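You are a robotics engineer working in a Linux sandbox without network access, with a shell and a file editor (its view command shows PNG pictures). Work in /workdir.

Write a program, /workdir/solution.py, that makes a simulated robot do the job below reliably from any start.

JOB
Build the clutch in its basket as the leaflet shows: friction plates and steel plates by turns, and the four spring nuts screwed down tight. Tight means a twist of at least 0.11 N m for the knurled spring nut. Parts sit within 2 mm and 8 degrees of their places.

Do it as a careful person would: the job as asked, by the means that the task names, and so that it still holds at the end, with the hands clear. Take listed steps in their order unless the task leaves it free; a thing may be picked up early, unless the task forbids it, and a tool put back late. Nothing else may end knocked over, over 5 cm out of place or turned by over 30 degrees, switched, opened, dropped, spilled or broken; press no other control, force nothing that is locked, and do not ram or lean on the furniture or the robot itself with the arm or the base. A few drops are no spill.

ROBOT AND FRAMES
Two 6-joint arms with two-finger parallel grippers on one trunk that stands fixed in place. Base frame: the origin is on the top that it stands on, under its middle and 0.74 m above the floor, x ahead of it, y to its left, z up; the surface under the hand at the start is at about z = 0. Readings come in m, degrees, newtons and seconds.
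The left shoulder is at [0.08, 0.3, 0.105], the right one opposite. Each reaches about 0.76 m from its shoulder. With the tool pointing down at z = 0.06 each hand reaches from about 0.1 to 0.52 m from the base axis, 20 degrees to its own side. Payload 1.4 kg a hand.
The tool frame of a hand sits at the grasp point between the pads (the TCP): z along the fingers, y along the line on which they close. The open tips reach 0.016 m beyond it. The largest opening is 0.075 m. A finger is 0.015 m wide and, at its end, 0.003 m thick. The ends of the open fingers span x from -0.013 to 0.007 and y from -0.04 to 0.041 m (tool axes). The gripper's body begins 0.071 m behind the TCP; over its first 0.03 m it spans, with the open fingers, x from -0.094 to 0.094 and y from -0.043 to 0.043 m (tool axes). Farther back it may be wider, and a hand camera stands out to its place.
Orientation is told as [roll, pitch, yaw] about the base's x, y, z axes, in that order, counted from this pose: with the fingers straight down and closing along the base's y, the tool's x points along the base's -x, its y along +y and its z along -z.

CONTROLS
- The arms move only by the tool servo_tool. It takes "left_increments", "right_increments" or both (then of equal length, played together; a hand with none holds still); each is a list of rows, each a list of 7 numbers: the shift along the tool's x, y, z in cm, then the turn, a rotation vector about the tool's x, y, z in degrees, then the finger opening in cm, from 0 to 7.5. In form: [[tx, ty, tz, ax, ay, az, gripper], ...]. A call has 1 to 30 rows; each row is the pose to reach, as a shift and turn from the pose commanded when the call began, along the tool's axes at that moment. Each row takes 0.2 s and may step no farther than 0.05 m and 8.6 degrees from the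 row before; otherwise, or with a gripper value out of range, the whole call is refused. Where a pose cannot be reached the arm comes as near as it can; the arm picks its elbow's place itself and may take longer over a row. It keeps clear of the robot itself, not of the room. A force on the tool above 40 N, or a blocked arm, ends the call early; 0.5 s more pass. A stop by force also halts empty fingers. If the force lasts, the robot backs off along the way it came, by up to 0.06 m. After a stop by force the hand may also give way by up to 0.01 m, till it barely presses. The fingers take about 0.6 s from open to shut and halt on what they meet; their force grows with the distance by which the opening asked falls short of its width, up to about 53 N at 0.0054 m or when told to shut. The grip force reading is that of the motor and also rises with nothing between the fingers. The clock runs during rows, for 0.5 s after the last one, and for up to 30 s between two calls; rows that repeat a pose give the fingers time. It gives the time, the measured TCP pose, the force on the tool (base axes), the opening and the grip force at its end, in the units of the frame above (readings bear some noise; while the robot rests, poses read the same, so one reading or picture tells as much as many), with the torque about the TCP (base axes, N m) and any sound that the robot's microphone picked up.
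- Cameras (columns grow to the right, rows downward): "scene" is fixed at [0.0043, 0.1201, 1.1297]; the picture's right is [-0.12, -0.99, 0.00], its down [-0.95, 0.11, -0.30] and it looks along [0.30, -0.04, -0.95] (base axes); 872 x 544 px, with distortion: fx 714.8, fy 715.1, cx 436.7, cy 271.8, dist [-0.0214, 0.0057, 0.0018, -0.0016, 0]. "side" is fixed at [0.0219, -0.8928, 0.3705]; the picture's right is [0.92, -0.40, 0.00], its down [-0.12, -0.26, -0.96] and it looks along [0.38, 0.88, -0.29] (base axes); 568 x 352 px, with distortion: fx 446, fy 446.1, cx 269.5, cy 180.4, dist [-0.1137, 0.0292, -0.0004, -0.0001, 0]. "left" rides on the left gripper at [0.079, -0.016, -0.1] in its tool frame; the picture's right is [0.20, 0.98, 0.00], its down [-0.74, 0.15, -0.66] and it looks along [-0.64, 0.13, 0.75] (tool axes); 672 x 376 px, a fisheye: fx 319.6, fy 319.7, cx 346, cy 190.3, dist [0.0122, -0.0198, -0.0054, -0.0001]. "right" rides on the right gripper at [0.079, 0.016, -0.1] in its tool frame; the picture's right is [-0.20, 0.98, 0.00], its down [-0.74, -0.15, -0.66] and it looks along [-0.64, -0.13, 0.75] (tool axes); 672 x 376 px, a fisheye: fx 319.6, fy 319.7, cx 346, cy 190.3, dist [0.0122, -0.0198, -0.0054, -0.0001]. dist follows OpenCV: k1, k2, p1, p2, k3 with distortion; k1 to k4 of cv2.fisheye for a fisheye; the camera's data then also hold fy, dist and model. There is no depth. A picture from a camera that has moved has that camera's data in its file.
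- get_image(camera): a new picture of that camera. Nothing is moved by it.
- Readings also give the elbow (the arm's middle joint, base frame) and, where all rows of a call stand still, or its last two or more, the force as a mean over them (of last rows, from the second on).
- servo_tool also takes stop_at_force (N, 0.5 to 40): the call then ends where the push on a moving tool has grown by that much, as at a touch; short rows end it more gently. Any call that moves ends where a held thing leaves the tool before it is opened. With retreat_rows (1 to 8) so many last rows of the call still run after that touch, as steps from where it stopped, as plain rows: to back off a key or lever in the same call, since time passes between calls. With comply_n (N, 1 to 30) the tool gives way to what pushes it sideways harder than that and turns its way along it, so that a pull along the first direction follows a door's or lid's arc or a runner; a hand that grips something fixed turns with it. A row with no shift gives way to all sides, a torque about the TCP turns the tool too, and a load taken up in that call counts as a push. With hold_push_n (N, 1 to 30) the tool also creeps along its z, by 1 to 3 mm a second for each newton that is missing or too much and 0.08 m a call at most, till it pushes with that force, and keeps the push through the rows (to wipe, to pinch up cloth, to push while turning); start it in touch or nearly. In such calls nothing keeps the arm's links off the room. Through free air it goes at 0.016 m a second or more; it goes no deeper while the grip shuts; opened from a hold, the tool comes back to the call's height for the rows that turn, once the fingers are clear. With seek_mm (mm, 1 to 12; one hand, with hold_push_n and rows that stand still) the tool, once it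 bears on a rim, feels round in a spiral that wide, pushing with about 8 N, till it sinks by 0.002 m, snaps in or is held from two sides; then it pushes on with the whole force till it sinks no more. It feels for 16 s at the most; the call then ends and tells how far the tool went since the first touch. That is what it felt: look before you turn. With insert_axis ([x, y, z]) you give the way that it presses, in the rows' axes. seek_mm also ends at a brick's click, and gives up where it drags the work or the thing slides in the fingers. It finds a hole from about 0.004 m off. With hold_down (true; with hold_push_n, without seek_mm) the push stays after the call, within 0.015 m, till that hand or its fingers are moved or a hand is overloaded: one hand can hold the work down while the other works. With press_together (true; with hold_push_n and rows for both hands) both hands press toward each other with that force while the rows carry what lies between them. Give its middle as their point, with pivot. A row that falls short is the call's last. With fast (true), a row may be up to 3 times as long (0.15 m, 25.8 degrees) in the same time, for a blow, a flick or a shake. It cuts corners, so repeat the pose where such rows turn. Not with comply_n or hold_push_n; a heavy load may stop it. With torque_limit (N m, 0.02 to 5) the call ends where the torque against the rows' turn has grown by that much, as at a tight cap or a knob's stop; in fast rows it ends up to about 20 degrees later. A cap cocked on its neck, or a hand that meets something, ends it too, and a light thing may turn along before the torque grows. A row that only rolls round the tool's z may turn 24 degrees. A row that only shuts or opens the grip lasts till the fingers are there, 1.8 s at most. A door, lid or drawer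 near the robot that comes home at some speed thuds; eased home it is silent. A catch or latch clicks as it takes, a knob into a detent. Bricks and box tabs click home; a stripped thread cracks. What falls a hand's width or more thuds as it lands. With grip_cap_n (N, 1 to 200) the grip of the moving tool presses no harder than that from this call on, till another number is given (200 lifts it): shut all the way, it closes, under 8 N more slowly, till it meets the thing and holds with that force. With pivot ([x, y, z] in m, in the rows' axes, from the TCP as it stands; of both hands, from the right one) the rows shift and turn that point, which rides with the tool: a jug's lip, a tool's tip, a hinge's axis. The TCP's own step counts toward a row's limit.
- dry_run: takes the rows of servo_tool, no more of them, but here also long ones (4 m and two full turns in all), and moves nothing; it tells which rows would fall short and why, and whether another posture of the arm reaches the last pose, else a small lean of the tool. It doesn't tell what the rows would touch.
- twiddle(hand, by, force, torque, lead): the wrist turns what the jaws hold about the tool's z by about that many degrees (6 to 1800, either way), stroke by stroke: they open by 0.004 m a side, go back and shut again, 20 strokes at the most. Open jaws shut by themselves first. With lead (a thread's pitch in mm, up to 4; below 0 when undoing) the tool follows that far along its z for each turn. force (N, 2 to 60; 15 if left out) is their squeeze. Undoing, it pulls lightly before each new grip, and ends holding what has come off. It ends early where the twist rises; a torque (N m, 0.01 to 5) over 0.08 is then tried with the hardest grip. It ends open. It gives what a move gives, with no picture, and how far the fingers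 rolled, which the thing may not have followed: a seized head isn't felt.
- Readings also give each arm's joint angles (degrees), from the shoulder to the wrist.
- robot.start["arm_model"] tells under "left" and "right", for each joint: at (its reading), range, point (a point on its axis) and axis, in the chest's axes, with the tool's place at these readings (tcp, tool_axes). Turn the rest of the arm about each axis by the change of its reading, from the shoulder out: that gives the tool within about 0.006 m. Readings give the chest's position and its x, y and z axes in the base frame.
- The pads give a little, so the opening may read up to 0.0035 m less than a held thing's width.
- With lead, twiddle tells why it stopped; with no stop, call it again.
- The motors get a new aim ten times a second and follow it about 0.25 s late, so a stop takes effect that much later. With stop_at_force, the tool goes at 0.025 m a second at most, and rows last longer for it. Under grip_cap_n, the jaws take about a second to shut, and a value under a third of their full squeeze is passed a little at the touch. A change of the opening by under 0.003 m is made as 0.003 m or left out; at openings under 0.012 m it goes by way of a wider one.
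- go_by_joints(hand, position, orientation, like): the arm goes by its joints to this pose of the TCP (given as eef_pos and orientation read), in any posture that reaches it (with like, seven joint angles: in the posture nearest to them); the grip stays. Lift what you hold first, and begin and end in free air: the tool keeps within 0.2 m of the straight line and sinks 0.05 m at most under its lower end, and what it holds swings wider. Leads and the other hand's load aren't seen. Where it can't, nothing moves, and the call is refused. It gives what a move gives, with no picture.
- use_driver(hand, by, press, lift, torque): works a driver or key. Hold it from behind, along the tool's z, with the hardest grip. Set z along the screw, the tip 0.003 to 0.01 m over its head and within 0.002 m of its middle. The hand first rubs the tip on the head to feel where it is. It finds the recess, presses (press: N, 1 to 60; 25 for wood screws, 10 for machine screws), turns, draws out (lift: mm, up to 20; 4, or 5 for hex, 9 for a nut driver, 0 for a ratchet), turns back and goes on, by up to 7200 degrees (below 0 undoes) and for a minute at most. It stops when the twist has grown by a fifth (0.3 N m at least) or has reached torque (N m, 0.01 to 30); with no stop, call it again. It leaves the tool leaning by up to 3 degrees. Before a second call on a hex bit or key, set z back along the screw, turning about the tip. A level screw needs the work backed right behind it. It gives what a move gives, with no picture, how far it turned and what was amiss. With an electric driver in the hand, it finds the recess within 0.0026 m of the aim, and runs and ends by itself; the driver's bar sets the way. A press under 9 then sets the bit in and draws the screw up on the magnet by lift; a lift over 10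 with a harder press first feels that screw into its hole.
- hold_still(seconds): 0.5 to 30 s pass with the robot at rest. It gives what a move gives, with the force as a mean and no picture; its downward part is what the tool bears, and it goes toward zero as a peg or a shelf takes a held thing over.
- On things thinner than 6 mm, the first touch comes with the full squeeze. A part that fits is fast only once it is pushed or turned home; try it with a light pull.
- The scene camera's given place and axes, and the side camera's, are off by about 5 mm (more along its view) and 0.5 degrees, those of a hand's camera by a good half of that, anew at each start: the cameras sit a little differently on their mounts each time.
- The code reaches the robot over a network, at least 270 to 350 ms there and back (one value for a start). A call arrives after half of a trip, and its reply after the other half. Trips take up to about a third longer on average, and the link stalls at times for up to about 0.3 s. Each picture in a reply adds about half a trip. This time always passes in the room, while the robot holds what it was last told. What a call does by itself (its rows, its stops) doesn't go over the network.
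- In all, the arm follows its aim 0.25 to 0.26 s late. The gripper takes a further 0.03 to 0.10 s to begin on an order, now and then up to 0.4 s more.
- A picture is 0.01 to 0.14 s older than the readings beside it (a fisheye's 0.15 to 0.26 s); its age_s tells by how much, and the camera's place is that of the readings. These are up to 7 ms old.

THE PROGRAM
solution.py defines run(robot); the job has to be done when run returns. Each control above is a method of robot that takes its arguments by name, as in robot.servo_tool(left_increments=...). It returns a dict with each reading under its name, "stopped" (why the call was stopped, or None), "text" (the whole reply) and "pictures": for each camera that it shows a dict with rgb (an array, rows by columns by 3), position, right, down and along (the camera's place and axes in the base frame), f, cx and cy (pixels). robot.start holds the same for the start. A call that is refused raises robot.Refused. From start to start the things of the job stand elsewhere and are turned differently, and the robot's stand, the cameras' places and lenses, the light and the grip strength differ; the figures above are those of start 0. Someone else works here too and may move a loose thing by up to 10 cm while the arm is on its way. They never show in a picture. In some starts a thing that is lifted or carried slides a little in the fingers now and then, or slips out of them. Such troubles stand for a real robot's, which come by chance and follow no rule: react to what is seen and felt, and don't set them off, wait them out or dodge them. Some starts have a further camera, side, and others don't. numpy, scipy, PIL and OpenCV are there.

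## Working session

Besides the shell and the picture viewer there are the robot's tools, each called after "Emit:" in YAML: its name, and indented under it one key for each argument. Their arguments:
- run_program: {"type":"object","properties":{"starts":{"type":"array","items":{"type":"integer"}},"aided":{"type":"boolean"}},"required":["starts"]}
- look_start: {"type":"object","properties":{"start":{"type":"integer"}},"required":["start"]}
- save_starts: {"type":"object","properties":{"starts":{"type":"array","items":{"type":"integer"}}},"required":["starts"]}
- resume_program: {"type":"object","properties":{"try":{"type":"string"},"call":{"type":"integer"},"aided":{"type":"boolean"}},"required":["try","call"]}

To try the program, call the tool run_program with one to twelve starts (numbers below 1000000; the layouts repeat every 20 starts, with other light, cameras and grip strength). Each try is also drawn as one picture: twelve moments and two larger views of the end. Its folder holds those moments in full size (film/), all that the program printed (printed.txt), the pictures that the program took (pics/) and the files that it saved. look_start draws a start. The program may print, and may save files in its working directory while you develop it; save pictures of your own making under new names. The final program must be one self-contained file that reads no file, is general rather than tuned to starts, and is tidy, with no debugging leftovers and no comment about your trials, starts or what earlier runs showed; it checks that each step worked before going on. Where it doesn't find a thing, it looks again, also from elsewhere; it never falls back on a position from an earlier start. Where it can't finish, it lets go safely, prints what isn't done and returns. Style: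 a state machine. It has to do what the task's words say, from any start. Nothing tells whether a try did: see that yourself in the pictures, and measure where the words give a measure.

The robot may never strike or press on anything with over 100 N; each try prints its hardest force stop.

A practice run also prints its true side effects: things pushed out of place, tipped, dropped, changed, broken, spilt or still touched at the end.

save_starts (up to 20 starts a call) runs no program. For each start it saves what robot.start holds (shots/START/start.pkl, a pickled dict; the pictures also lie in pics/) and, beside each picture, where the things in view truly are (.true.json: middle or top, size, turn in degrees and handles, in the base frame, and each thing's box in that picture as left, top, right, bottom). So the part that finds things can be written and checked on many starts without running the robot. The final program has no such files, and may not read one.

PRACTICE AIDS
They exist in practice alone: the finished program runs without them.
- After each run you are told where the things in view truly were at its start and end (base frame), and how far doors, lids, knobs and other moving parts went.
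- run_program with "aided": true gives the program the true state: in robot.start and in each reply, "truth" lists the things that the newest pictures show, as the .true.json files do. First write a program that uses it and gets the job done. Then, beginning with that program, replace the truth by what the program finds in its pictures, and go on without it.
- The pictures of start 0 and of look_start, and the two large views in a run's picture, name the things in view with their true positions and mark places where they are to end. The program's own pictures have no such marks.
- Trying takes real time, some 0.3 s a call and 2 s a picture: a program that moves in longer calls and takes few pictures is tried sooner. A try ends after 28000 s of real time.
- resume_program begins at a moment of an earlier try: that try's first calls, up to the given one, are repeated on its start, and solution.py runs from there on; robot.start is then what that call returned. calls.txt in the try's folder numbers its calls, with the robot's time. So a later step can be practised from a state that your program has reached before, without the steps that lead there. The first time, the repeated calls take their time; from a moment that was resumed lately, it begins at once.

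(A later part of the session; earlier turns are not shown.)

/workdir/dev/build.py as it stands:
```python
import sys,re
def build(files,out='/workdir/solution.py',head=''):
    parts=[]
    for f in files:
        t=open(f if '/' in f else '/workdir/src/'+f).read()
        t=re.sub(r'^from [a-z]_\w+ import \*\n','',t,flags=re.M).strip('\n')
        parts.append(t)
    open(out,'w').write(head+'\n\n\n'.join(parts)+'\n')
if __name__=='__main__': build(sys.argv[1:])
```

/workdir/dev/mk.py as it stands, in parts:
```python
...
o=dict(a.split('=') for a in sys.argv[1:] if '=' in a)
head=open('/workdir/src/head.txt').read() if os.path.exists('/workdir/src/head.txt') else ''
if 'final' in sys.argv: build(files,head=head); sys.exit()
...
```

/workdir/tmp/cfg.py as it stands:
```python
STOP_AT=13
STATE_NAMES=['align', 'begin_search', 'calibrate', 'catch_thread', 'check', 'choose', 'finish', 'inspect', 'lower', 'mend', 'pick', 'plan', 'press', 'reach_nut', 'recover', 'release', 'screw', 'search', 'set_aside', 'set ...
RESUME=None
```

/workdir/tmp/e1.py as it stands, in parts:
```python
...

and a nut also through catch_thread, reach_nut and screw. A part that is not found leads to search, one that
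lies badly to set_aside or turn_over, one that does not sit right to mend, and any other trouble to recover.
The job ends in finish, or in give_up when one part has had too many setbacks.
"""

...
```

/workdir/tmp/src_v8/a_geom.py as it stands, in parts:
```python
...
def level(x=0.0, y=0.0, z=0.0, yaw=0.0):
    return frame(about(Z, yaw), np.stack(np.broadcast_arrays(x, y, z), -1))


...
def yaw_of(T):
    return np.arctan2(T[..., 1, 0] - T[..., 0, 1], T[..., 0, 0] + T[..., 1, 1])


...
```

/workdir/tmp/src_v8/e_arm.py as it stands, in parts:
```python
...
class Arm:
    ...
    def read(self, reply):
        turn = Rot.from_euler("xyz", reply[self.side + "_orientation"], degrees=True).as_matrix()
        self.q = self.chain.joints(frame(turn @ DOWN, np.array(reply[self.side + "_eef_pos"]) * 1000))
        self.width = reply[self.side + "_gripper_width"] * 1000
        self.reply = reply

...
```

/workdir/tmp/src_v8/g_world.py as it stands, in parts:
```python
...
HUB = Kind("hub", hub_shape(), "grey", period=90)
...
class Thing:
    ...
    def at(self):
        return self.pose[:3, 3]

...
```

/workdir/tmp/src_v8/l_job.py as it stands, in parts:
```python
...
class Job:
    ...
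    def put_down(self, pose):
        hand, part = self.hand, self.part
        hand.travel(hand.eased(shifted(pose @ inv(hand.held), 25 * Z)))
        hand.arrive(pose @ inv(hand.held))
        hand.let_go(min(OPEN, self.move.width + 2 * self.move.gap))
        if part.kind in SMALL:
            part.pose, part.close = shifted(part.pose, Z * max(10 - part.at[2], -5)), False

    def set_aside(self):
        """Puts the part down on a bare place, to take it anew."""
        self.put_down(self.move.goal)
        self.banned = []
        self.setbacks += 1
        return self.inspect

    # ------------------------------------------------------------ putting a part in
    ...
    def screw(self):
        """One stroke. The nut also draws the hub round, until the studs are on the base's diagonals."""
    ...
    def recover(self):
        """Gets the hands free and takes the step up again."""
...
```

```bash
cd /workdir; cat src/i_close.py; cat src/h_scene.py
```

```text
from h_scene import *


# ---------------------------------------------------------------- measuring with a hand's camera

GOOD = 0.4  # the score of a fit that can be trusted
FLIP = frame(about(X, np.pi))
SPIRAL = np.arange(90) + 0.5
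AXES = about(Z, SPIRAL * 2.39996)[..., 0] * np.sqrt(1 - (1 - SPIRAL / 45) ** 2)[:, None] + Z * (1 - SPIRAL / 45)[:, None]


def in_sight(thing, view, share=0.4):
    return (norm(thing.at - view.pose[:3, 3]) < 290
            and len(view.outline(thing.kind.shape, thing.pose)[0]) > share * len(thing.kind.shape.points))


def varied(T, rises=(0,), turns=(0,), tilts=(0,)):
    """Poses near one; the angles are in degrees."""
    leans = [frame(about(axis, tilt * DEG)) for tilt in tilts for axis in np.c_[around(1, 0, 6), np.zeros(6)][:6 if tilt else 1]]
    return [shifted(T, Z * rise) @ lean @ level(yaw=turn * DEG) for rise in rises for turn in turns for lean in leans]


def measure_large(kind, guesses, view, radius, others=(), spread=LOOSE):
    """The best fit of a part near some guessed poses."""
    fits = [fit(kind.shape, T, [view], spread, others=others) for T in scan(kind.shape, guesses, view, radius, 1.5, others)]
    best = max(fits, key=lambda found: found.score, default=Fit(guesses[0]))
    return fit(kind.shape, best.pose, [view], spread, (3, 2, 1.5), others)


def explained(kind, view, pixels, things):
    """Which of these pixels may owe a small part's colour to the things that are known."""
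    points = view.ground(pixels, np.arange(110, -1, -2.5))
    shaded, alike = np.zeros(points.shape[:2], bool), np.zeros(points.shape[:2], bool)
    for thing in things:
        low, high = thing.bounds()
        near = ((points > low - 2) & (points < high + 2)).all(-1)
        if thing.kind is BASKET and kind.colour == "blue":
            alike[near] |= (thing.distance(points[near]) < 1) & (points[near][:, 2] < 11)
        elif thing.kind is PRESSURE:
            shaded[near] |= thing.distance(points[near]) < 0
        elif thing.kind.colour == kind.colour or thing.kind is LEAFLET or kind.colour == "grey" and thing.kind is FRICTION:
            alike[near] |= thing.distance(points[near]) < 1.5
    return (alike & (np.cumsum(shaded, 0) == 0)).any(0)


def find_blobs(kind, near, view, things, reach):
    """The outlines of patches of a small part's colour, the nearest to a point first."""
    mask = view.colour(kind.colour) > 0.5
    if kind.colour == "grey":
        mask &= cv2.dilate(view.colour("blue"), np.ones((7, 7))) < 0.8
    centre, scale = view.pixels(near), view.focal[0] / norm(near - view.pose[:3, 3])
    rows, columns = np.indices(mask.shape)
    close = np.hypot(columns - centre[0], rows - centre[1]) < (reach + 2.5 * kind.size) * scale
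    mask &= close
    if mask.any():
        mask[mask] = ~explained(kind, view, np.c_[columns[mask], rows[mask]], things)
    light, blobs = view.tone.mean(-1), []
    for patches in (mask, mask & (light < 0.93 * np.median(light[close]))) if mask.any() else ():
        patches = cv2.morphologyEx(patches.astype(np.uint8), cv2.MORPH_CLOSE, np.ones((3, 3)))
        patches = cv2.morphologyEx(patches, cv2.MORPH_OPEN, np.ones((3, 3)))
        for contour in cv2.findContours(patches, cv2.RETR_EXTERNAL, cv2.CHAIN_APPROX_NONE)[0]:
            hull = cv2.convexHull(contour)
            size = np.sqrt(cv2.contourArea(hull) / np.pi) / scale / kind.radius
            if 0.6 < size < 1.9 and norm(centroid(hull) - centre) < (reach + 0.7 * kind.size) * scale:
                blobs.append(hull)
        if blobs:
            break
    return sorted(blobs, key=lambda hull: norm(centroid(hull) - centre))


def centroid(hull):
    moments = cv2.moments(hull.astype(np.float32))
    return np.array([moments["m10"], moments["m01"]]) / (moments["m00"] + 1e-9)


def overlap(kind, T, view, blob):
    """How well a pose's silhouette covers a blob; bright steel mirrors the wood, so its blob is smaller."""
    hull = cv2.convexHull(view.pixels(carry(T, kind.hull)).astype(np.float32))
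    common = cv2.intersectConvexConvex(hull, blob.astype(np.float32))[0]
    spare = (cv2.contourArea(hull) - common) * (0.25 if kind.colour == "grey" else 1)
    return common / (cv2.contourArea(blob) + spare)


def has_colour(kind, T, view, others):
    """Whether a part's colour shows at this pose: on the rim of a plate, or anywhere on a small part."""
    if kind is HUB or kind is STEEL and tilt_of(T) > 20 * DEG:  # these may mirror any colour
        return True
    if kind in LARGE:
        rim = carry(T, np.c_[around(47.5, 0, 72), np.full(72, 3)])
        column, row = view.pixels(rim[view.shows(rim, others)]).round().astype(int).T
        return view.colour(kind.colour)[row, column].sum() > 0.66 * (len(row) + 1)
    inside = np.zeros_like(view.free)
    cv2.fillConvexPoly(inside, cv2.convexHull(view.pixels(carry(T, kind.hull)).round().astype(np.int32)), 1)
    return (view.colour(kind.colour) * inside).sum() > 0.25 * ((inside * view.free).sum() + 1)


def fuse(fits, floor):
    """The mean of several fits of a round part, each weighed by what it knows."""
    first, normal, pull = fits[0].pose, 0, 0
    for found in fits:
        turn = np.kron(np.eye(2), first[:3, :3].T @ found.pose[:3, :3])
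        scale = whitener(found.information, floor) @ turn.T
        relative = inv(first) @ found.pose
        normal = normal + scale.T @ scale
        pull = pull + scale.T @ scale @ to_twist(frame(tipped(relative[:3, 2]), relative[:3, 3]))
    return first @ from_twist(np.linalg.solve(normal, pull))


def measure_small(kind, near, views, things, reach=14):
    """A small part's pose, however it lies, from pictures taken from different sides; things: what is fixed nearby."""
    others = hiders(thing for thing in things if thing.kind in (BASKET, *LARGE) and norm(thing.at - near) < 150)
    blobs = [(view, blob) for view in views for blob in find_blobs(kind, near, view, things, reach)[:1]]
    if len(blobs) < 2:
        return Fit(level(*near))
    normal, pull = np.eye(3) / 100, near / 100
    for view, blob in blobs:
        across = np.eye(3) - np.outer(*[view.rays(centroid(blob))[0]] * 2)
        normal, pull = normal + across, pull + across @ view.pose[:3, 3]
    middle = np.linalg.solve(normal, pull)
    axes = np.vstack([Z, np.c_[around(1, 0, 24), np.zeros(24)][:24 if kind is PIN else 12], AXES[:90 if kind is PIN else 45]])
    rises = (0, -9) if kind is PIN else (0,)  # often only the pin's head shows as grey
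    rated = []
    for T in [frame(tipped(axis), middle + rise * axis) for axis in axes for rise in rises]:
        poses = [(scan(kind.shape, [T], view, 4, 1, others) or [T])[0] for view, _ in blobs]
        rated.append((sum(overlap(kind, pose, view, blob) + view.likeness(kind.shape, pose, others)
                          for pose, (view, blob) in zip(poses, blobs)), poses))
    best = Fit(level(*near))
    for _, poses in rated[:len(rises)] + sorted(rated[len(rises):], key=lambda item: -item[0])[:5]:
        for lean in (0.15, 0.02):
            fits = [fit(kind.shape, pose, [view], [3, 3, 3, lean, lean, 0.01], (3, 2, 2, 1.5), others)
                    for pose, (view, _) in zip(poses, blobs)]
            if any(found.information is None for found in fits):
                break
            T = fuse(fits, [0.7] * 3 + [0.03] * 3)
            poses = [frame(T[:3, :3], found.pose[:3, 3]) for found in fits]
        else:
            score = np.mean([found.score * overlap(kind, found.pose, *blob) ** 0.7 for found, blob in zip(fits, blobs)])
            score += 0.03 * (abs(wrap(tilt_of(T), 90 * DEG)) < 8 * DEG) - 0.03 * max(0, -3 - carry(T, kind.hull)[:, 2].min())
            best = max(best, Fit(T, score), key=lambda found: found.score)
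    return best


def resting(kind, T, trays):
    """Sets a measured small part down on the surface under it, squarely if it stands or lies."""
    tilt, heading = tilt_of(T), np.arctan2(T[1, 2], T[0, 2])
    if abs(wrap(tilt, 90 * DEG)) < 8 * DEG:
        tilt -= wrap(tilt, 90 * DEG)
    T = level(*T[:3, 3], heading) @ frame(about(Y, tilt))
    lowest = carry(T, kind.hull)[:, 2].min()
    on_tray = min((tray.distance(T[:3, 3] * [1, 1, 0]) for tray in trays), default=0)
    floors = [z for z, there in ((0, on_tray > -8), (TRAY_TOP, on_tray < 6)) if there]
    rise = min((z - lowest for z in floors), key=abs)
    return shifted(T, Z * rise * (abs(rise) < 5.5))
from g_world import *


# ---------------------------------------------------------------- searching the scene camera's picture

CELL = 2.0
FIELD = np.stack(np.meshgrid(np.arange(0, 780, CELL), np.arange(-640, 640, CELL), 15, indexing="ij"), -1)[:, :, 0]
BANDS = {  # colour, inner and outer radius, weight
    BASKET: [("grey", 0, 74, 0.7), ("blue", 66, 100, 2.0), ("grey", 110, 122, -0.5)],
    HUB: [("grey", 0, 51, 1.0), ("grey", 58, 68, -0.7)],
    PRESSURE: [("red", 0, 51, 1.0), ("red", 58, 66, -0.7)],
    FRICTION: [("brown", 43, 53, 1.0), ("brown", 30, 39, -0.7), ("brown", 57, 64, -0.7)],
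    STEEL: [("grey", 43, 52, 1.0), ("grey", 0, 34, -0.8), ("grey", 57, 63, -0.5)]}
LEANS = np.array([frame(about(Z, heading) @ about(Y, tilt * DEG)) for tilt in range(0, 81, 8)
                  for heading in np.linspace(0, 2 * np.pi, 1 + tilt // 3, endpoint=False)])
FLAT = np.array([8, 8, 0.5, 0.005, 0.005, 0.1])  # how far a level thing may stray in a fit


class Scene:
    """A picture of the bench from high up; the robot, and what has been found, is struck out."""

    def __init__(self, view, arms):
        self.view = view
        self.grid = view.pixels(FIELD).astype(np.float32)
        rows, columns = np.indices(view.free.shape)
        x, y, _ = view.ground(np.stack([columns, rows], -1), 15).T.reshape(3, *rows.shape)
        self.open = view.free * ((x > 25) & (x < DEPTH) & (np.abs(y) < 635))
        ball = np.array([[x, y, z] for x in (-1, 1) for y in (-1, 1) for z in (-1, 1)])
        for arm in arms:
            tool, joints, _ = arm.chain.pose(arm.q, axes=True)
            self.strike(joints[0] + ball * [40, 105, 0] - joints[0, 2] * Z)
            if not view.fisheye:
                links = [joints[0] * [1, 1, 0], *joints[1:5]]
                for a, b in zip(links, links[1:]):
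                    self.strike(np.vstack([a + ball * [42, 42, 25], b + ball * [42, 42, 25]]))
                self.strike(carry(tool, np.vstack(hand_points(arm.width))))
        self.strike(np.vstack([np.c_[around(58, 0, 12), np.full(12, z)] for z in (0, 25)]))
        self.bench = self.open.copy()

    def realigned(self, seen, true):
        """The change of the camera's pose that shows the true places where things were seen."""
        pixels, change, spread = self.view.pixels(np.array(seen)), np.zeros(6), np.r_[[8] * 3, [0.012] * 3]
        for attempt in range(8):
            poses = self.view.pose @ from_twist(change + np.vstack([np.zeros(6), np.diag(spread) * 1e-3]))
            misses = (self.view.lens(carry(inv(poses), np.array(true))) - pixels).reshape(7, -1) / 0.6
            slope = (misses[1:] - misses[0]) * 1e3
            weighed = slope / (1 + misses[0] ** 2 / 9 * (attempt > 0))
            change -= spread * np.linalg.solve(weighed @ slope.T + np.eye(6), weighed @ misses[0] + change / spread)
        return from_twist(change)

    def strike(self, points, grow=1):
        hull = cv2.convexHull(self.view.pixels(points).round().astype(np.int32))
        cv2.fillConvexPoly(self.open, hull, 0)
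        cv2.polylines(self.open, [hull], True, 0, grow)

    def strike_thing(self, thing):
        if thing.kind in PLATES:
            rim = self.view.pixels(carry(thing.pose, np.c_[around(48, 0, 36), np.ones(36)]))
            cv2.polylines(self.open, [rim.round().astype(np.int32)], True, 0, 15)
            for tab in around(57, 0, 6) if thing.kind is FRICTION else []:
                self.strike(carry(thing.pose, np.c_[tab + around(8, 0, 8), np.ones(8)]))
        else:
            self.strike(carry(thing.pose, thing.kind.hull[:8] if thing.kind is LEAFLET else thing.kind.hull), 3)

    def plan(self, colour, struck=True):
        """A colour's map, seen from straight above."""
        return cv2.remap(self.view.colour(colour) * (self.open if struck else 1), self.grid, None, cv2.INTER_LINEAR)

    def match(self, kind, guesses, radius, spread=FLAT, others=()):
        fits = [fit(kind.shape, T, [self.view], spread, (3, 2, 2, 1.5, 1.5), others)
                for T in scan(kind.shape, guesses, self.view, radius, 2, others)]
        return max(fits, key=lambda found: found.score, default=Fit(guesses[0]))

    def leaflet(self):
        grey, best = self.plan("grey", False), (-np.inf,)
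        ahead, aside = np.mgrid[-30:31, -125:126] * CELL
        for yaw in np.arange(-20, 21, 4) * DEG:
            x, y = ahead * np.cos(yaw) + aside * np.sin(yaw), aside * np.cos(yaw) - ahead * np.sin(yaw)
            depth = np.minimum(x, 208 + 0.15 * x - np.abs(y))
            bands = [(low < depth) & (depth < low + 12) for low in (0, -12)]
            scores = cv2.filter2D(grey, -1, bands[0] / bands[0].sum() - bands[1] / bands[1].sum())
            best = max(best, (scores.max(), yaw, scores.argmax()))
        foot = self.view.ground(self.grid.reshape(-1, 2)[best[2]], 0)[0]
        guesses = [level(*foot, best[1] + turn * DEG) @ frame(about(Y, LEAFLET_LEAN)) for turn in (-2, 0, 2)]
        return Thing(LEAFLET, self.match(LEAFLET, guesses, 8, [5, 8, 3, 0.01, 0.08, 0.03]).pose) if best[0] > 0.4 else None

    def large(self, kind, count):
        """The best matches for a large part, by colour first and then by its edges."""
        radii, scores = norm(np.moveaxis(np.mgrid[-62:63, -62:63], 0, -1)) * CELL, 0
        for colour, inner, outer, weight in BANDS[kind]:
            band = (inner <= radii) & (radii < outer)
            scores = scores + cv2.filter2D(self.plan(colour), -1, band * weight / band.sum())
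        found = []
        while len(found) < count and scores.max() > 0.45:
            index = np.unravel_index(scores.argmax(), scores.shape)
            scores[norm(FIELD - FIELD[index]) < 30] = 0
            base = RAIL_TOP * (kind not in (BASKET, HUB))
            x, y, _ = self.view.ground(self.grid[index], base + kind.hull[:, 2].max() / 5)[0]
            guesses = level(x, y, base, np.arange(0, kind.period, 6 * DEG))
            best = self.match(kind, guesses, 8, LOOSE * [1, 1, 0.1, 1, 1, 1] if kind is PRESSURE else FLAT)
            found.append(Thing(kind, best.pose))
            self.strike_thing(found[-1])
        return found

    def tray(self, side, plates):
        """A tray's pose, from the square that its plates lie on and from its own edges."""
        cells = np.c_[around(PITCH / 2 ** 0.5, 45, 4), np.zeros(4)]
        spots = np.array([plate.at * [1, 1, 0] for plate in plates])
        poses = np.array([level(*spot, yaw) @ level(*-cell)
                          for spot in spots for cell in cells for yaw in np.arange(-30, 30) * DEG])
        misses = spots[:, None] - carry(poses, cells)[:, None]
        near = norm(misses)[..., None] < 15
        poses = shifted(poses, (misses * near).sum((1, 2)) / near.sum((1, 2)))
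        costs = (np.minimum(norm(misses).min(2), 15) ** 2).sum(1) / 200
        return min(zip(poses[costs < costs.min() + 0.15], costs[costs < costs.min() + 0.15]), key=lambda option:
                   option[1] - sum(self.view.likeness(kinds[side].shape, option[0]) for kinds in (TRAYS, FITTINGS)))[0]

    def unlikeness(self, kind, contour):
        """How unlike a small part on bare wood a patch of the picture is, and where it lies."""
        view, eye = self.view, self.view.pose[:3, 3]
        at = view.ground(contour[:, 0].mean(0), TRAY_TOP + 5)[0]
        across = tipped(unit(at - eye))[:, :2]
        sides = cv2.minAreaRect((view.rays(contour[:, 0]) @ across * norm(at - eye)).astype(np.float32))[1]
        sides = np.array(sides) + {"blue": -2.5, "grey": 2.3, "brass": 0.5}[kind.colour]
        unround = np.abs(sides - 2 * kind.radius)
        unfit = np.abs(sides - sides.clip(min(2 * kind.radius, np.ptp(kind.hull[:, 2])), 2 * kind.size))
        miss = (unround + (unfit + 0.2 * unround)[::-1]).min()
        ring = view.pixels(at + around(kind.size + 8, 0, 24) @ across.T)
        ring = tuple(np.clip(ring.round().astype(int), 0, view.size - 1).T[::-1])
        miss += 14 * max(0, 0.85 - np.maximum(view.colour("wood")[ring], 0.75 * (self.open[ring] == 0)).mean())
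        if kind.colour == "brass" or miss > 12:
            return miss, at
        inside = cv2.drawContours(np.zeros_like(self.open), [contour], -1, 1, -1) > 0
        cold = np.percentile(view.colour("cold")[inside], 85)
        light = view.tone[inside].mean(1) / np.median(view.tone[ring].mean(1))
        miss += 25 * max(0, 0.68 - cold if kind is SPRING else max(cold - 0.55, 0.33 - cold))
        return miss + 25 * max(0, light.mean() - 0.92, 0.6 - light.min() if kind is PIN else light.min() - 0.7), at

    def small(self, kind, count, middle, blanks, limit):
        """The likeliest places of a small part: near the middle of the work, and off the blanks, where a closer
        look has found nothing."""
        ranked, found = [], []
        colour = "grey" if kind is SPRING else kind.colour
        for colour, least, doubt in (colour, 0.5, 0), (colour, 0.2, 2), (colour, 0.8, 2), ("blue", 0.3, 2):
            patches = (self.view.colour(colour) * self.open > least).astype(np.uint8)
            for contour in cv2.findContours(patches, cv2.RETR_EXTERNAL, cv2.CHAIN_APPROX_NONE)[0]:
                if 8 <= len(contour) < 200 and (colour != "blue" or kind is SPRING):
                    miss, at = self.unlikeness(kind, contour)
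                    miss += max(0, norm(at - middle) - 500) / 10 + 5 * sum(norm((at - blank)[:2]) < 15 for blank in blanks)
                    ranked.append((miss + doubt, at, contour))
        for miss, at, contour in sorted(ranked, key=lambda item: item[0]):
            if miss < limit and len(found) < count and all(norm(at - thing.at) > 14 for thing in found):
                self.strike(self.view.ground(contour[:, 0], 0), 3)
                found.append(Thing(kind, level(*at), miss))
        return found

    def news(self, kind, earlier):
        """How much each pixel has taken on a part's colour since an earlier scene, 0 to 1."""
        now, then = (np.log(cv2.GaussianBlur(scene.view.rgb.astype(np.float32), (0, 0), 0.8) + 10) for scene in (self, earlier))
        change = np.abs(now - then - np.median(now - then, (0, 1))).max(-1)
        likely = np.maximum(self.view.colour(kind.colour), self.view.colour("wood") * (kind is STEEL))  # steel mirrors
        return np.clip(change / 0.08 - 0.7, 0, 1) * likely * self.bench * earlier.bench

    def fallen(self, kind, earlier, near, things):
        """The likeliest poses of a part that has left the fingers near a point since an earlier scene, however it lies."""
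        view, signs, eye = self.view, self.news(kind, earlier), self.view.pose[:3, 3]
        scale = view.focal[0] / norm(near - eye)
        shares = cv2.blur(signs, (int(2 * kind.radius * scale) + 1,) * 2)
        pixels = np.moveaxis(np.indices(signs.shape)[::-1], 0, -1)
        best = np.unravel_index((shares / (1 + (norm(pixels - view.pixels(near)) / scale / 250) ** 2)).argmax(), shares.shape)
        at = view.ground(pixels[best], 30)[0]
        if shares[best] < (0.3 if kind in SMALL else 0.04):
            return []
        if kind in SMALL:
            return [landings(kind, level(*at), eye - at, things)[-1]]
        shifts = np.moveaxis(np.mgrid[-30:31, -30:31], 0, -1).reshape(-1, 1, 1, 2)
        rings = np.array([np.c_[around(radius, 0, 36), np.full(36, 2)] for radius in (45, 50, 61, 32)])
        rated = []
        for T in shifted(LEANS, at):
            column, row = np.moveaxis(np.clip(view.pixels(carry(T, rings)).round().astype(int) + shifts, 0, view.size - 1), -1, 0)
            scores = signs[row, column].mean(-1) @ [0.5, 0.5, -0.3, -0.3 if kind in PLATES else 0]
            rated.append((scores.max(), frame(T[:3, :3], view.ground(view.pixels(at) + shifts[scores.argmax()], 30)[0])))
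        fits, poses = [], []
        for share, lean in sorted(rated, key=lambda item: -item[0])[:24]:
            for T in landings(kind, lean, eye - at, things):
                guesses = T @ level(yaw=np.arange(0, kind.period, 6 * DEG))
                found = self.match(kind, guesses, 4, [3, 3, 3, 0.1, 0.1, 0.1], hiders(things))
                rest = min(landings(kind, found.pose, eye - at, things), key=lambda pose: abs(pose[2, 3] - T[2, 3]))
                fits.append(Fit(rest, found.score + 0.5 * share - rest[2, 3] / 300))
        least = max(0.7, max(found.score for found in fits) - 0.15)
        for found in sorted(fits, key=lambda found: -found.score):
            if found.score > least and all(norm((found.pose - T)[:3, 2:].T) @ [60, 1] > 15 for T in poses):
                poses.append(found.pose)
        return poses[:3]
```

```bash
cd /workdir; cat dev/trace.py; sed -n 40,70p runs/040_start184*/trace.txt
```

```text
# ======== development only ========
import pickle, base64, zlib, time as _time, traceback
np.set_printoptions(suppress=True,linewidth=200,precision=1)
KINDS={k.name:k for k in (BASKET,LEAFLET,*LARGE,*SMALL)}; KINDS.update({'tray%d'%s:TRAYS[s] for s in TRAYS}); KINDS.update({'fit%d'%s:FITTINGS[s] for s in TRAYS})
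KEYS={id(k):n for n,k in KINDS.items()}
class Proxy:
    def __init__(s,r,n=0): s.r,s.n,s.t,s.start,s.Refused,s.pics=r,n,0,r.start,r.Refused,0
    def __getattr__(s,name):
        def call(**k):
            s.n+=1; a=getattr(s.r,name)(**k); s.t=a.get('time',s.t)
            if a.get('stopped') or 'sound' in a or name in('twiddle',): say('    [%d %s] %s | %s'%(s.n,name,a.get('stopped'),a.get('sound')))
            if name=='servo_tool' and 'out of reach' in a['text']: say('    [%d short] %s'%(s.n,' '.join(l for l in a['text'].split('\n') if 'reach' in l)[:300]))
            if name=='dry_run' and 'short' in a['text']: say('    [%d dry] %s'%(s.n,a['text'][:120]))
            if 'left_eef_pos' in a and name!='dry_run':
                side=k.get('hand') or ('left' if 'left_increments' in k else 'right'); g=lambda n:a[side+'_'+n]
                CALLS.append('%d t%.1f %s %s %s r%d g%.2f %s %s w %.1f ff %.0f F %s M %s %s'%(s.n,s.t,NOW.get('state'),name[:5],side[0],len(k.get(side+'_increments',[])),k.get(side+'_increments',[[0]])[-1][-1],np.array(g('eef_pos'))*1e3,g('orientation'),g('gripper_width')*1e3,g('finger_force'),g('wrist_force'),g('torque'),a['text'] if name=='twiddle' else ''))
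            return a
        return call
def encode(job):
    table={}
    def enc(o):
        if id(o) in KEYS: return ('K',KEYS[id(o)])
        if isinstance(o,Proxy): return ('R',)
        if isinstance(o,(View,Scene)): return ('V',None)
        if isinstance(o,(list,dict,tuple)) or hasattr(o,'__dict__'):
            if id(o) not in table:
                table[id(o)]=None; keep.append(o)
                table[id(o)]=(('list',[enc(v) for v in o]) if isinstance(o,(list,tuple)) else ('dict',{k:enc(v) for k,v in o.items() if k not in('pictures','truth')}) if isinstance(o,dict)
                    else (type(o).__name__,{k:enc(v) for k,v in o.__dict__.items() if k not in('grips','steps')}))
            return ('O',id(o))
        return ('V',o)
    keep=[]; root=enc(job); return pickle.dumps((root,table))
def decode(data,robot):
    root,table=pickle.loads(data); made={}
    def dec(e):
        if e[0]=='K': return KINDS[e[1]]
        if e[0]=='R': return robot
        if e[0]=='V': return e[1]
        if e[1] not in made:
            c,body=table[e[1]]
            if c=='list': o=made[e[1]]=[]; o+=[dec(v) for v in body]
            elif c=='dict': o=made[e[1]]={}; o.update({k:dec(v) for k,v in body.items()})
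            else: o=made[e[1]]=object.__new__(globals()[c]); o.__dict__.update({k:dec(v) for k,v in body.items()})
        return made[e[1]]
    job=dec(root); job.grips=all_grips()
    for k,v in dict(setbacks=0,blanks=[],calibrated=True,retries=0,lookouts=[],turned=0.0,rivals=[]).items(): job.__dict__.setdefault(k,v)
    for t in job.things: t.__dict__.setdefault('doubt',0.); t.__dict__.setdefault('handled',t is job.part); t.__dict__.setdefault('sided',t.kind is PIN)
    job.things[0]=stands(job.hands)
    for h in job.hands: h.__dict__.setdefault('barred',[]); h.__dict__.setdefault('bays',[np.array([20,h.sign*540,170.])])
    return job
CALLS=[]; LINES=[]; FITS=[]; VIEWS=[]; STATES=[]; NOW={}
def say(*a): LINES.append(' '.join(map(str,a)))
_View=View.__init__
def _init(s,p):
    _View(s,p); s.no=len(VIEWS); VIEWS.append(dict({k:v for k,v in p.items() if k!='rgb'},call=NOW['robot'].n,state=NOW.get('state'),png=cv2.imencode('.png',p['rgb'])[1]))
View.__init__=_init
def _note(view,kind,f,guess,others=()):
    VIEWS[view.no].update(pose=view.pose,q=getattr(view,'q',None),width=getattr(view,'width',None),eye=view.arm.eye() if hasattr(view,'arm') else None)
    FITS.append((view.no,KEYS[id(kind)],f.pose,f.score,guess,[(next((n for n,k in KINDS.items() if k.shape is s),None),T) for s,T in others]))
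_ml,_ms=measure_large,measure_small
def measure_large(kind,guesses,view,radius,others=(),spread=LOOSE):
    guess=guesses[len(guesses)//2]; f=_ml(kind,guesses,view,radius,others,spread); _note(view,kind,f,guess,others); d=to_twist(inv(guess)@f.pose)
    if NOW['state']!='calibrate': say('    v%d %s %.2f n%d d %s %s'%(view.no,kind.name[:8],f.score,f.count,f.pose[:3,3]-guess[:3,3],d[3:]/DEG))
    return f
def measure_small(kind,near,views,*a,**k):
    f=_ms(kind,near,views,*a,**k)
    for v in views: _note(v,kind,f,level(*near))
    say('    v%d %s %.2f at %s tilt %.0f'%(views[0].no,kind.name,f.score,f.pose[:3,3],tilt_of(f.pose)/DEG)); return f
_fd=Clutch.find_due
def _find_due(s,view):
    seat,f=_fd(s,view); d=to_twist(inv(seat)@f.pose); _note(view,s.step.kind,f,seat,s.hiders(seat@inv(s.seat(s.step))))
    say('    DUE v%d %s %.2f n%d'%(view.no,s.step.kind.name,f.score,f.count),d[:3],d[3:]/DEG,'twist %.1f'%(s.twist/DEG)); return seat,f
Clutch.find_due=_find_due
_fallen=Scene.fallen
def _logfallen(s,kind,*a):
    P=_fallen(s,kind,*a); say('    FALLEN v%d'%s.view.no,[(p[:3,3].round().tolist(),round(tilt_of(p)/DEG)) for p in P]); return P
Scene.fallen=_logfallen
_sink=Hand.sink
def _logsink(s,goal,slack):
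    n=NOW['robot'].n; r=_sink(s,goal,slack); say('    sink',r,'lag %.1f of %.1f'%(s.pose()[2,3]-goal[2,3],slack),'calls %d'%(NOW['robot'].n-n)); return r
Hand.sink=_logsink
_arrive=Hand.arrive
def _logarrive(s,goal,*a):
    n=NOW['robot'].n; _arrive(s,goal,*a); say('    arrive',(NOW['robot'].n-n+1)//2,s.pose()[:3,3]-goal[:3,3])
Hand.arrive=_logarrive
_play=Arm.play
def _logplay(s,c,**k):
    r=_play(s,c,**k); CALLS[-1]+=' LAG %s q %s sag %s'%(c[-1,:3,3]-s.chain.pose(s.q)[:3,3],(s.chain.joints(c[-1])-s.q)/DEG,s.sag/DEG); return r
Arm.play=_logplay
def _lean(T): return np.arccos(np.clip(-T[2,2],-1,1))/DEG
def _wrap(name):
    inner=getattr(Job,name)
    def state(self):
        r=NOW['robot']; NOW['state']=name; nb=len(self.built) if self.clutch else 0; STATES.append((r.n,name,nb,zlib.compress(encode(self)))); t0=_time.process_time()
        say('%d t%.0f %s'%(r.n,r.t,name), (self.step.kind.name+' #%d'%nb) if name=='choose' else '')
        if name=='choose' and nb>=STOP_AT: return None
        try: nxt=inner(self)
        except (Trouble,r.Refused) as e: say('  TROUBLE',e); raise
        except Exception: say('  TROUBLE',traceback.format_exc()); raise
        h=getattr(self,'hand',None)
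        if name=='plan' and self.move and self.move.arm: m=self.move; say('    %s %s cost %.1f at %s tilt %.0f lean %.0f/%.0f goal z %.0f gap %.0f held %s %.0fs'%(m.arm.side,'final' if self.final else 'ASIDE',m.cost,m.pick[:3,3],tilt_of(m.pick)/DEG,_lean(m.pick@m.grip),_lean(m.goal@m.grip),m.goal[2,3],m.gap,inv(m.grip)[:3,3],_time.process_time()-t0))
        if name in('pick','align','study_load') and h.load: say('    width %.1f held %s'%(h.width,h.held[:3,3]))
        if name=='lower': say('    drop %.1f'%self.drop)
        if name=='screw': say('    turned %.0f stops %d sweep %.0f'%(self.turned/DEG,self.stops,-self.stroke[1][-1]/DEG))
        return nxt
    state.__name__=name; setattr(Job,name,state)
import re as _re
for _n in STATE_NAMES: _wrap(_n)
def run(robot):
    r=NOW['robot']=Proxy(robot,RESUME[0] if RESUME else 0)
    try:
        if RESUME:
            job=decode(zlib.decompress(base64.b64decode(RESUME[2])),r); NOW['state']=RESUME[1]
            if 'experiment' in globals(): experiment(job)
            else: job.run(getattr(job,RESUME[1]))
        elif 'experiment' in globals(): NOW['state']='exp'; experiment(Job(r))
        else: job=Job(r); job.run(job.set_out)
    except Exception: say(traceback.format_exc()); print(traceback.format_exc()[-700:])
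    print('t %.0f cpu %.0f'%(r.t,_time.process_time()))
    open('moves.txt','w').write('\n'.join(CALLS)+'\n'); open('trace.txt','w').write('\n'.join(LINES)+'\n'); pickle.dump(dict(fits=FITS,views=VIEWS,states=STATES),open('trace.pkl','wb'))
    v29 hub 0.54 n415 d [2.7 1.  0. ] [ 0.2 -0.  -0.3]
    arrive 3 [ 0.5 -0.3  0.7]
    width 67.0 held [-0.2  0.2 57.5]
176 t326 study_load 
    width 67.0 held [-0.2  0.2 57.5]
176 t326 align 
  INJECT hub 6 15 [401.4  59.2 102.3]
  TROUBLE injected
179 t333 recover 
181 t338 check 
    v30 basket 0.72 n394 d [0.5 0.7 0.6] [-0.2 -0.  -0. ]
    v30 hub 0.19 n236 d [3.1 2.7 8.8] [0.9 1.8 0.5]
    v30 hub 0.14 n331 d [-0.8  1.  -1.3] [ 0.3  0.3 -2. ]
    DUE v30 hub 0.19 n236 [ 2.7 -3.2 24.7] [-6.1 14.   0.2] twist 0.0
    v31 basket 0.70 n336 d [0.1 1.7 0.1] [0.1 0.1 0.3]
    v31 hub 0.21 n363 d [ 0.7 -1.4  0.2] [ 10.  -17.   -2.4]
    v31 hub 0.16 n334 d [-1.8 -1.8 -0.3] [-0.2 -0.3  2.3]
    DUE v31 hub 0.21 n363 [-1.4 -0.7 16.1] [ 2.8 -5.  -2.4] twist 0.0
    v32 basket 0.70 n349 d [ 0.1  0.1 -0.2] [-0.4  0.1 -0.1]
    v32 hub 0.23 n355 d [-6.8 -4.3  4.9] [  9.3 -11.5   0.4]
    v32 hub 0.15 n355 d [-0.1  0.2 -0.7] [0.2 0.4 2.5]
    DUE v32 hub 0.23 n355 [-4.2  6.7 20.9] [2.3 0.6 0.1] twist 0.0
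195 t357 mend 
195 t357 track 
    FALLEN v33 [([384.0, 65.0, 46.0], 61), ([378.0, 66.0, 48.0], 70)]
200 t370 inspect 
    v34 hub 0.61 n369 d [ 4.9 -4.1  2.2] [-2.8 -8.  -1.3]
205 t388 plan 
  TROUBLE no way to grasp the hub
205 t388 recover 
207 t395 check 
```

```bash
cd /workdir; python3 - <<'E'
import sys; sys.path.insert(0,'tmp')
from ed import *
E
cat tmp/ed.py; python3 - <<'E'
p='/workdir/src/l_job.py'; s=open(p).read()
a='''        self.put_down(self.move.goal)
        self.banned = []
'''
b='''        self.put_down(self.move.goal)
        if self.part.kind is HUB:  # let go at a slant, it settles on its base
            self.part.pose = level(*self.part.at[:2], 0, yaw_of(self.part.pose))
        self.banned = []
'''
assert s.count(a)==1; open(p,'w').write(s.replace(a,b))
p='/workdir/src/head.txt'; s=open(p).read()
a=s[s.index('and a nut also'):s.index('The job ends')]
b='''and a nut also through catch_thread, reach_nut and screw. A part that is not found leads to search, one that
has slipped out of the fingers to track, one that lies badly to set_aside or turn_over, one that does not sit
right to mend or press, and any other trouble to recover.
'''
open(p,'w').write(s.replace(a,b))
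E
python3 dev/mk.py final; python3 tmp/lint.py; python3 dev/mk.py stop=4 resume=040_start184:205 state=plan
```

```text
def sub(f,a,b,n=1):
    p='/workdir/src/'+f if not f.startswith('/') else f; s=open(p).read(); assert s.count(a)>=1,(f,a); open(p,'w').write(s.replace(a,b) if n==0 else s.replace(a,b,n))
def cut(f,a,b,new):
    p='/workdir/src/'+f if not f.startswith('/') else f; s=open(p).read(); i=s.index(a); j=s.index(b,i+1) if b else len(s); open(p,'w').write(s[:i]+new+s[j:])
attrs never read set()
undefined set()
imports [(15, 'import re'), (17, 'import cv2'), (18, 'import numpy as np'), (19, 'from scipy.spatial.transform import Rotation as Rot')]
lines 2522 long []
['            print(f"{state.__name__}: {trouble}")', '            print(f"inspect: no {kind.name} at {part.at.round()}")', '        print("Not done:", ", ".join(step.kind.name for step in STEPS[done:]))', '        print("The clutch is built and its four nuts are tight.")']
resume at (205, 'plan', 2)
['align', 'begin_search', 'calibrate', 'catch_thread', 'check', 'choose', 'finish', 'inspect', 'lower', 'mend', 'pick', 'plan', 'press', 'reach_nut', 'recover', 'release', 'screw', 'search', 'set_aside', 'set_out', 'study_load', 'survey', 'track', 'turn_over']
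```

Emit:
resume_program:
  try: "040_start184"
  call: 205

```text
start 184: the program ran to its end; ended at 608 s after 122 calls; force stops 0; side effects: none; picture: runs/041_start184/film.png
truly, at the start (base frame, m): clutch basket middle [0.313, 0.058, 0.035], turned -91.0 degrees; hub spacer middle [0.247, 0.168, 0.011], turned 174.0 degrees; clutch hub middle [0.469, 0.079, 0.032], turned -89.0 degrees; friction plate middle [0.283, 0.44, 0.019], turned -90.0 degrees; steel plate middle [0.262, -0.193, 0.018], turned -89.0 degrees; friction plate middle [0.283, 0.296, 0.019], turned -90.0 degrees; steel plate middle [0.266, -0.337, 0.018], turned -89.0 degrees; friction plate middle [0.427, 0.44, 0.019], turned -90.0 degrees; steel plate middle [0.406, -0.189, 0.018], turned -89.0 degrees; friction plate middle [0.427, 0.296, 0.019], turned -90.0 degrees; red pressure plate middle [0.406, -0.304, 0.029], turned 96.0 degrees; lifter bearing middle [0.551, -0.343, 0.006], turned 132.0 degrees; lifter pin middle [0.51, -0.211, 0.013], turned 164.0 degrees; clutch spring middle [0.168, 0.159, 0.011], turned -57.0 degrees; clutch spring middle [0.207, 0.069, 0.011], turned 42.0 degrees; clutch spring middle [0.33, 0.158, 0.011], turned -3.0 degrees
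truly, at the end (base frame, m): clutch basket middle [0.313, 0.058, 0.035], turned -91.0 degrees; hub spacer middle [0.313, 0.058, 0.036], turned -112.0 degrees; clutch hub middle [0.313, 0.058, 0.072], turned 179.0 degrees; friction plate middle [0.313, 0.059, 0.046], turned -91.0 degrees; steel plate middle [0.262, -0.193, 0.018], turned -89.0 degrees; friction plate middle [0.283, 0.296, 0.019], turned -90.0 degrees; steel plate middle [0.266, -0.337, 0.018], turned -89.0 degrees; friction plate middle [0.427, 0.44, 0.019], turned -90.0 degrees; steel plate middle [0.406, -0.189, 0.018], turned -89.0 degrees; friction plate middle [0.427, 0.296, 0.019], turned -90.0 degrees; red pressure plate middle [0.406, -0.304, 0.029], turned 96.0 degrees; lifter bearing middle [0.551, -0.343, 0.006], turned 132.0 degrees; lifter pin middle [0.51, -0.211, 0.013], turned 164.0 degrees; clutch spring middle [0.168, 0.159, 0.011], turned -57.0 degrees; clutch spring middle [0.207, 0.069, 0.011], turned 42.0 degrees; clutch spring middle [0.33, 0.158, 0.011], turned -3.0 degrees
t 608 cpu 12
```

```bash
cd /workdir; cat runs/041*/trace.txt | head -70; python3 dev/mk.py stop=3 resume=040_start185:211 state=plan
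```

```text
205 t0 plan 
    left ASIDE cost 9.5 at [382.9  62.1  46.2] tilt 61 lean 33/26 goal z 22 gap 4 held [32.  -0.  32.2] 0s
210 t0 pick 
    v0 hub 0.61 n331 d [ 1.8 -0.1  0. ] [ 0.2 -0.  -0.2]
    arrive 4 [-1.5  0.8 -2.6]
    width 67.3 held [30.4  0.6 29.4]
224 t419 study_load 
    width 67.3 held [30.4  0.6 29.4]
224 t419 set_aside 
    arrive 2 [-0.8  0.3  0.7]
232 t437 inspect 
    v1 hub 0.55 n436 d [  2.7 -11.9  -3.7] [-0.1 -0.1  0.2]
237 t443 plan 
    left final cost 0.2 at [469.8  75.1   0.3] tilt 0 lean 10/10 goal z 41 gap 4 held [ 8.2  0.  52.3] 0s
242 t443 pick 
    v2 hub 0.49 n419 d [1.4 1.1 0.3] [ 0.4 -0.2  0.3]
    arrive 3 [-1.1 -0.3  0.4]
    width 67.3 held [ 8.2  1.6 52.8]
254 t469 study_load 
    width 67.3 held [ 8.2  1.6 52.8]
254 t469 align 
    v3 hub 0.59 n369 d [-1.2  0.9 -0.3] [-0.4  0.4 -0.5]
    v3 hub 0.59 n369 d [-1.3  0.9 -0.3] [-0.4  0.4 -0.5]
    v3 basket 0.74 n167 d [1.4 0.3 0.5] [ 0.1 -0.   0.2]
    v4 hub 0.59 n368 d [0.  0.1 0. ] [-0.   0.1  0. ]
    v4 hub 0.59 n368 d [0.1 0.1 0. ] [-0.   0.1  0. ]
    v4 basket 0.75 n175 d [0.9 0.  0.3] [0.1 0.  0.1]
    width 67.3 held [ 8.1  0.1 53.1]
264 t487 lower 
    sink True lag -1.5 of 5.0 calls 2
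    sink True lag -1.5 of 4.0 calls 2
    drop 1.0
268 t499 release 
271 t505 check 
    v5 basket 0.76 n393 d [0.7 1.3 0.6] [-0.3 -0.2  0.1]
    v5 hub 0.59 n334 d [  0.1  -0.4 -16.3] [  7.1 -11.4  -0. ]
    v5 hub 0.59 n334 d [ 0.1 -0.3 -0.3] [ 0.1  0.7 -0.1]
    DUE v5 hub 0.59 n334 [-0.3 -0.1 -0.3] [ 0.1  0.7 -0.1] twist 0.0
276 t510 survey 
281 t524 choose friction plate #3
281 t524 inspect 
    v7 friction 0.70 n220 d [ 0.3 -3.1 -3.3] [-0.6  0.3 -0.2]
285 t531 plan 
    left final cost 0.7 at [273.5 441.2  17.6] tilt 1 lean 1/0 goal z 73 gap 6 held [ 0.  51.  13.5] 2s
290 t531 pick 
    v8 friction 0.76 n201 d [-1.3  3.1 -0.5] [0.3 0.9 0. ]
    arrive 1 [-0.  -0.4 -0.2]
    width 17.3 held [-0.8 52.2 12.6]
298 t552 study_load 
    width 17.3 held [-0.8 52.2 12.6]
298 t552 align 
    v9 friction 0.66 n167 d [ 1.8 -1.3  0.5] [-0.2  0.1  0. ]
    v9 friction 0.78 n167 d [ 1.7 -1.3  0.5] [-0.2  0.1 -3.7]
    v9 basket 0.72 n291 d [-1.  -0.6 -0. ] [-0.   0.1 -0. ]
    v10 friction 0.73 n167 d [-0.  -0.1  0. ] [-0.3  0.1 -0. ]
    v10 friction 0.73 n167 d [-0.  -0.1  0. ] [-0.3  0.1 -0. ]
    v10 basket 0.73 n271 d [-0.2  0.2  0.6] [-0.1  0.2  0.2]
    v11 friction 0.76 n167 d [ 0.2  0.1 -0.1] [ 0.2 -0.1 -0.1]
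    v11 friction 0.76 n167 d [ 0.2  0.1 -0.1] [ 0.2 -0.1 -0.1]
    v11 basket 0.70 n275 d [-0.5 -0.3  0.1] [-0.1  0.2  0.1]
    width 17.3 held [-2.6 50.8 12.3]
313 t581 lower 
    sink True lag 1.9 of 4.0 calls 1
    drop 29.5
314 t584 release 
317 t591 check 
    v12 basket 0.75 n342 d [-0.  -1.3  0.2] [-0.1  0.4 -0. ]
    v12 friction 0.63 n143 d [  0.1   0.3 -12.2] [-7.  12.   0.1]
    v12 friction 0.63 n141 d [ 0.1  0.3 -0.2] [ 0.  -0.1  0.1]
    DUE v12 friction plate 0.63 n141 [ 0.3 -0.1 -0.2] [ 0.  -0.1  0.1] twist 0.2
resume at (211, 'plan', 2)
['align', 'begin_search', 'calibrate', 'catch_thread', 'check', 'choose', 'finish', 'inspect', 'lower', 'mend', 'pick', 'plan', 'press', 'reach_nut', 'recover', 'release', 'screw', 'search', 'set_aside', 'set_out', 'study_load', 'survey', 'track', 'turn_over']
```

Emit:
resume_program:
  try: "040_start185"
  call: 211

```text
start 185: the program ran to its end; ended at 520 s after 74 calls; force stops 0; side effects: none; picture: runs/042_start185/film.png
truly, at the start (base frame, m): clutch basket middle [0.31, 0.06, 0.035], turned -90.0 degrees; hub spacer middle [0.205, 0.095, 0.004], turned -94.0 degrees; clutch hub middle [0.47, 0.06, 0.032], turned -90.0 degrees; friction plate middle [0.283, 0.44, 0.019], turned -90.0 degrees; steel plate middle [0.266, -0.213, 0.018], turned -87.0 degrees; friction plate middle [0.283, 0.296, 0.019], turned -90.0 degrees; steel plate middle [0.274, -0.356, 0.018], turned -87.0 degrees; friction plate middle [0.427, 0.44, 0.019], turned -90.0 degrees; steel plate middle [0.41, -0.205, 0.018], turned -87.0 degrees; friction plate middle [0.427, 0.296, 0.019], turned -90.0 degrees; red pressure plate middle [0.39, -0.414, 0.022], turned -15.0 degrees; lifter bearing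 middle [0.118, 0.001, 0.006], turned -82.0 degrees; lifter pin middle [0.536, -0.195, 0.013], turned 32.0 degrees; clutch spring middle [0.138, 0.123, 0.011], turned -38.0 degrees; clutch spring middle [0.286, 0.198, 0.02], turned -90.0 degrees; clutch spring middle [0.326, 0.164, 0.011], turned 70.0 degrees
truly, at the end (base frame, m): clutch basket middle [0.31, 0.06, 0.035], turned -90.0 degrees; hub spacer middle [0.31, 0.06, 0.036], turned 96.0 degrees; clutch hub middle [0.472, 0.047, 0.032], turned -120.0 degrees; friction plate middle [0.283, 0.44, 0.019], turned -90.0 degrees; steel plate middle [0.266, -0.213, 0.018], turned -87.0 degrees; friction plate middle [0.283, 0.296, 0.019], turned -90.0 degrees; steel plate middle [0.274, -0.356, 0.018], turned -87.0 degrees; friction plate middle [0.427, 0.44, 0.019], turned -90.0 degrees; steel plate middle [0.41, -0.205, 0.018], turned -87.0 degrees; friction plate middle [0.427, 0.296, 0.019], turned -90.0 degrees; red pressure plate middle [0.39, -0.414, 0.022], turned -15.0 degrees; lifter bearing middle [0.118, 0.001, 0.006], turned -82.0 degrees; lifter pin middle [0.536, -0.195, 0.013], turned 32.0 degrees; clutch spring middle [0.138, 0.123, 0.011], turned -38.0 degrees; clutch spring middle [0.286, 0.198, 0.02], turned -90.0 degrees; clutch spring middle [0.326, 0.164, 0.011], turned 70.0 degrees
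study_load: the hub slipped out
track: 'NoneType' object has no attribute 'view'
track: 'NoneType' object has no attribute 'view'
track: 'NoneType' object has no attribute 'view'
track: 'NoneType' object has no attribute 'view'
track: 'NoneType' object has no attribute 'view'
track: 'NoneType' object has no attribute 'view'
track: 'NoneType' object has no attribute 'view'
track: 'NoneType' object has no attribute 'view'
track: 'NoneType' object has no attribute 'view'
track: 'NoneType' object has no attribute 'view'
track: 'NoneType' object has no attribute 'view'
track: 'NoneType' object has no attribute 'view'
track: 'NoneType' object has no attribute 'view'
track: 'NoneType' object has no attribute 'view'
Not done: hub, friction plate, steel plate, friction plate, steel plate, friction plate, steel plate, friction plate, pressure plate, bearing, pin, spring, spring, spring, spring, nut, nut, nut, nut
t 511 cpu 5
```

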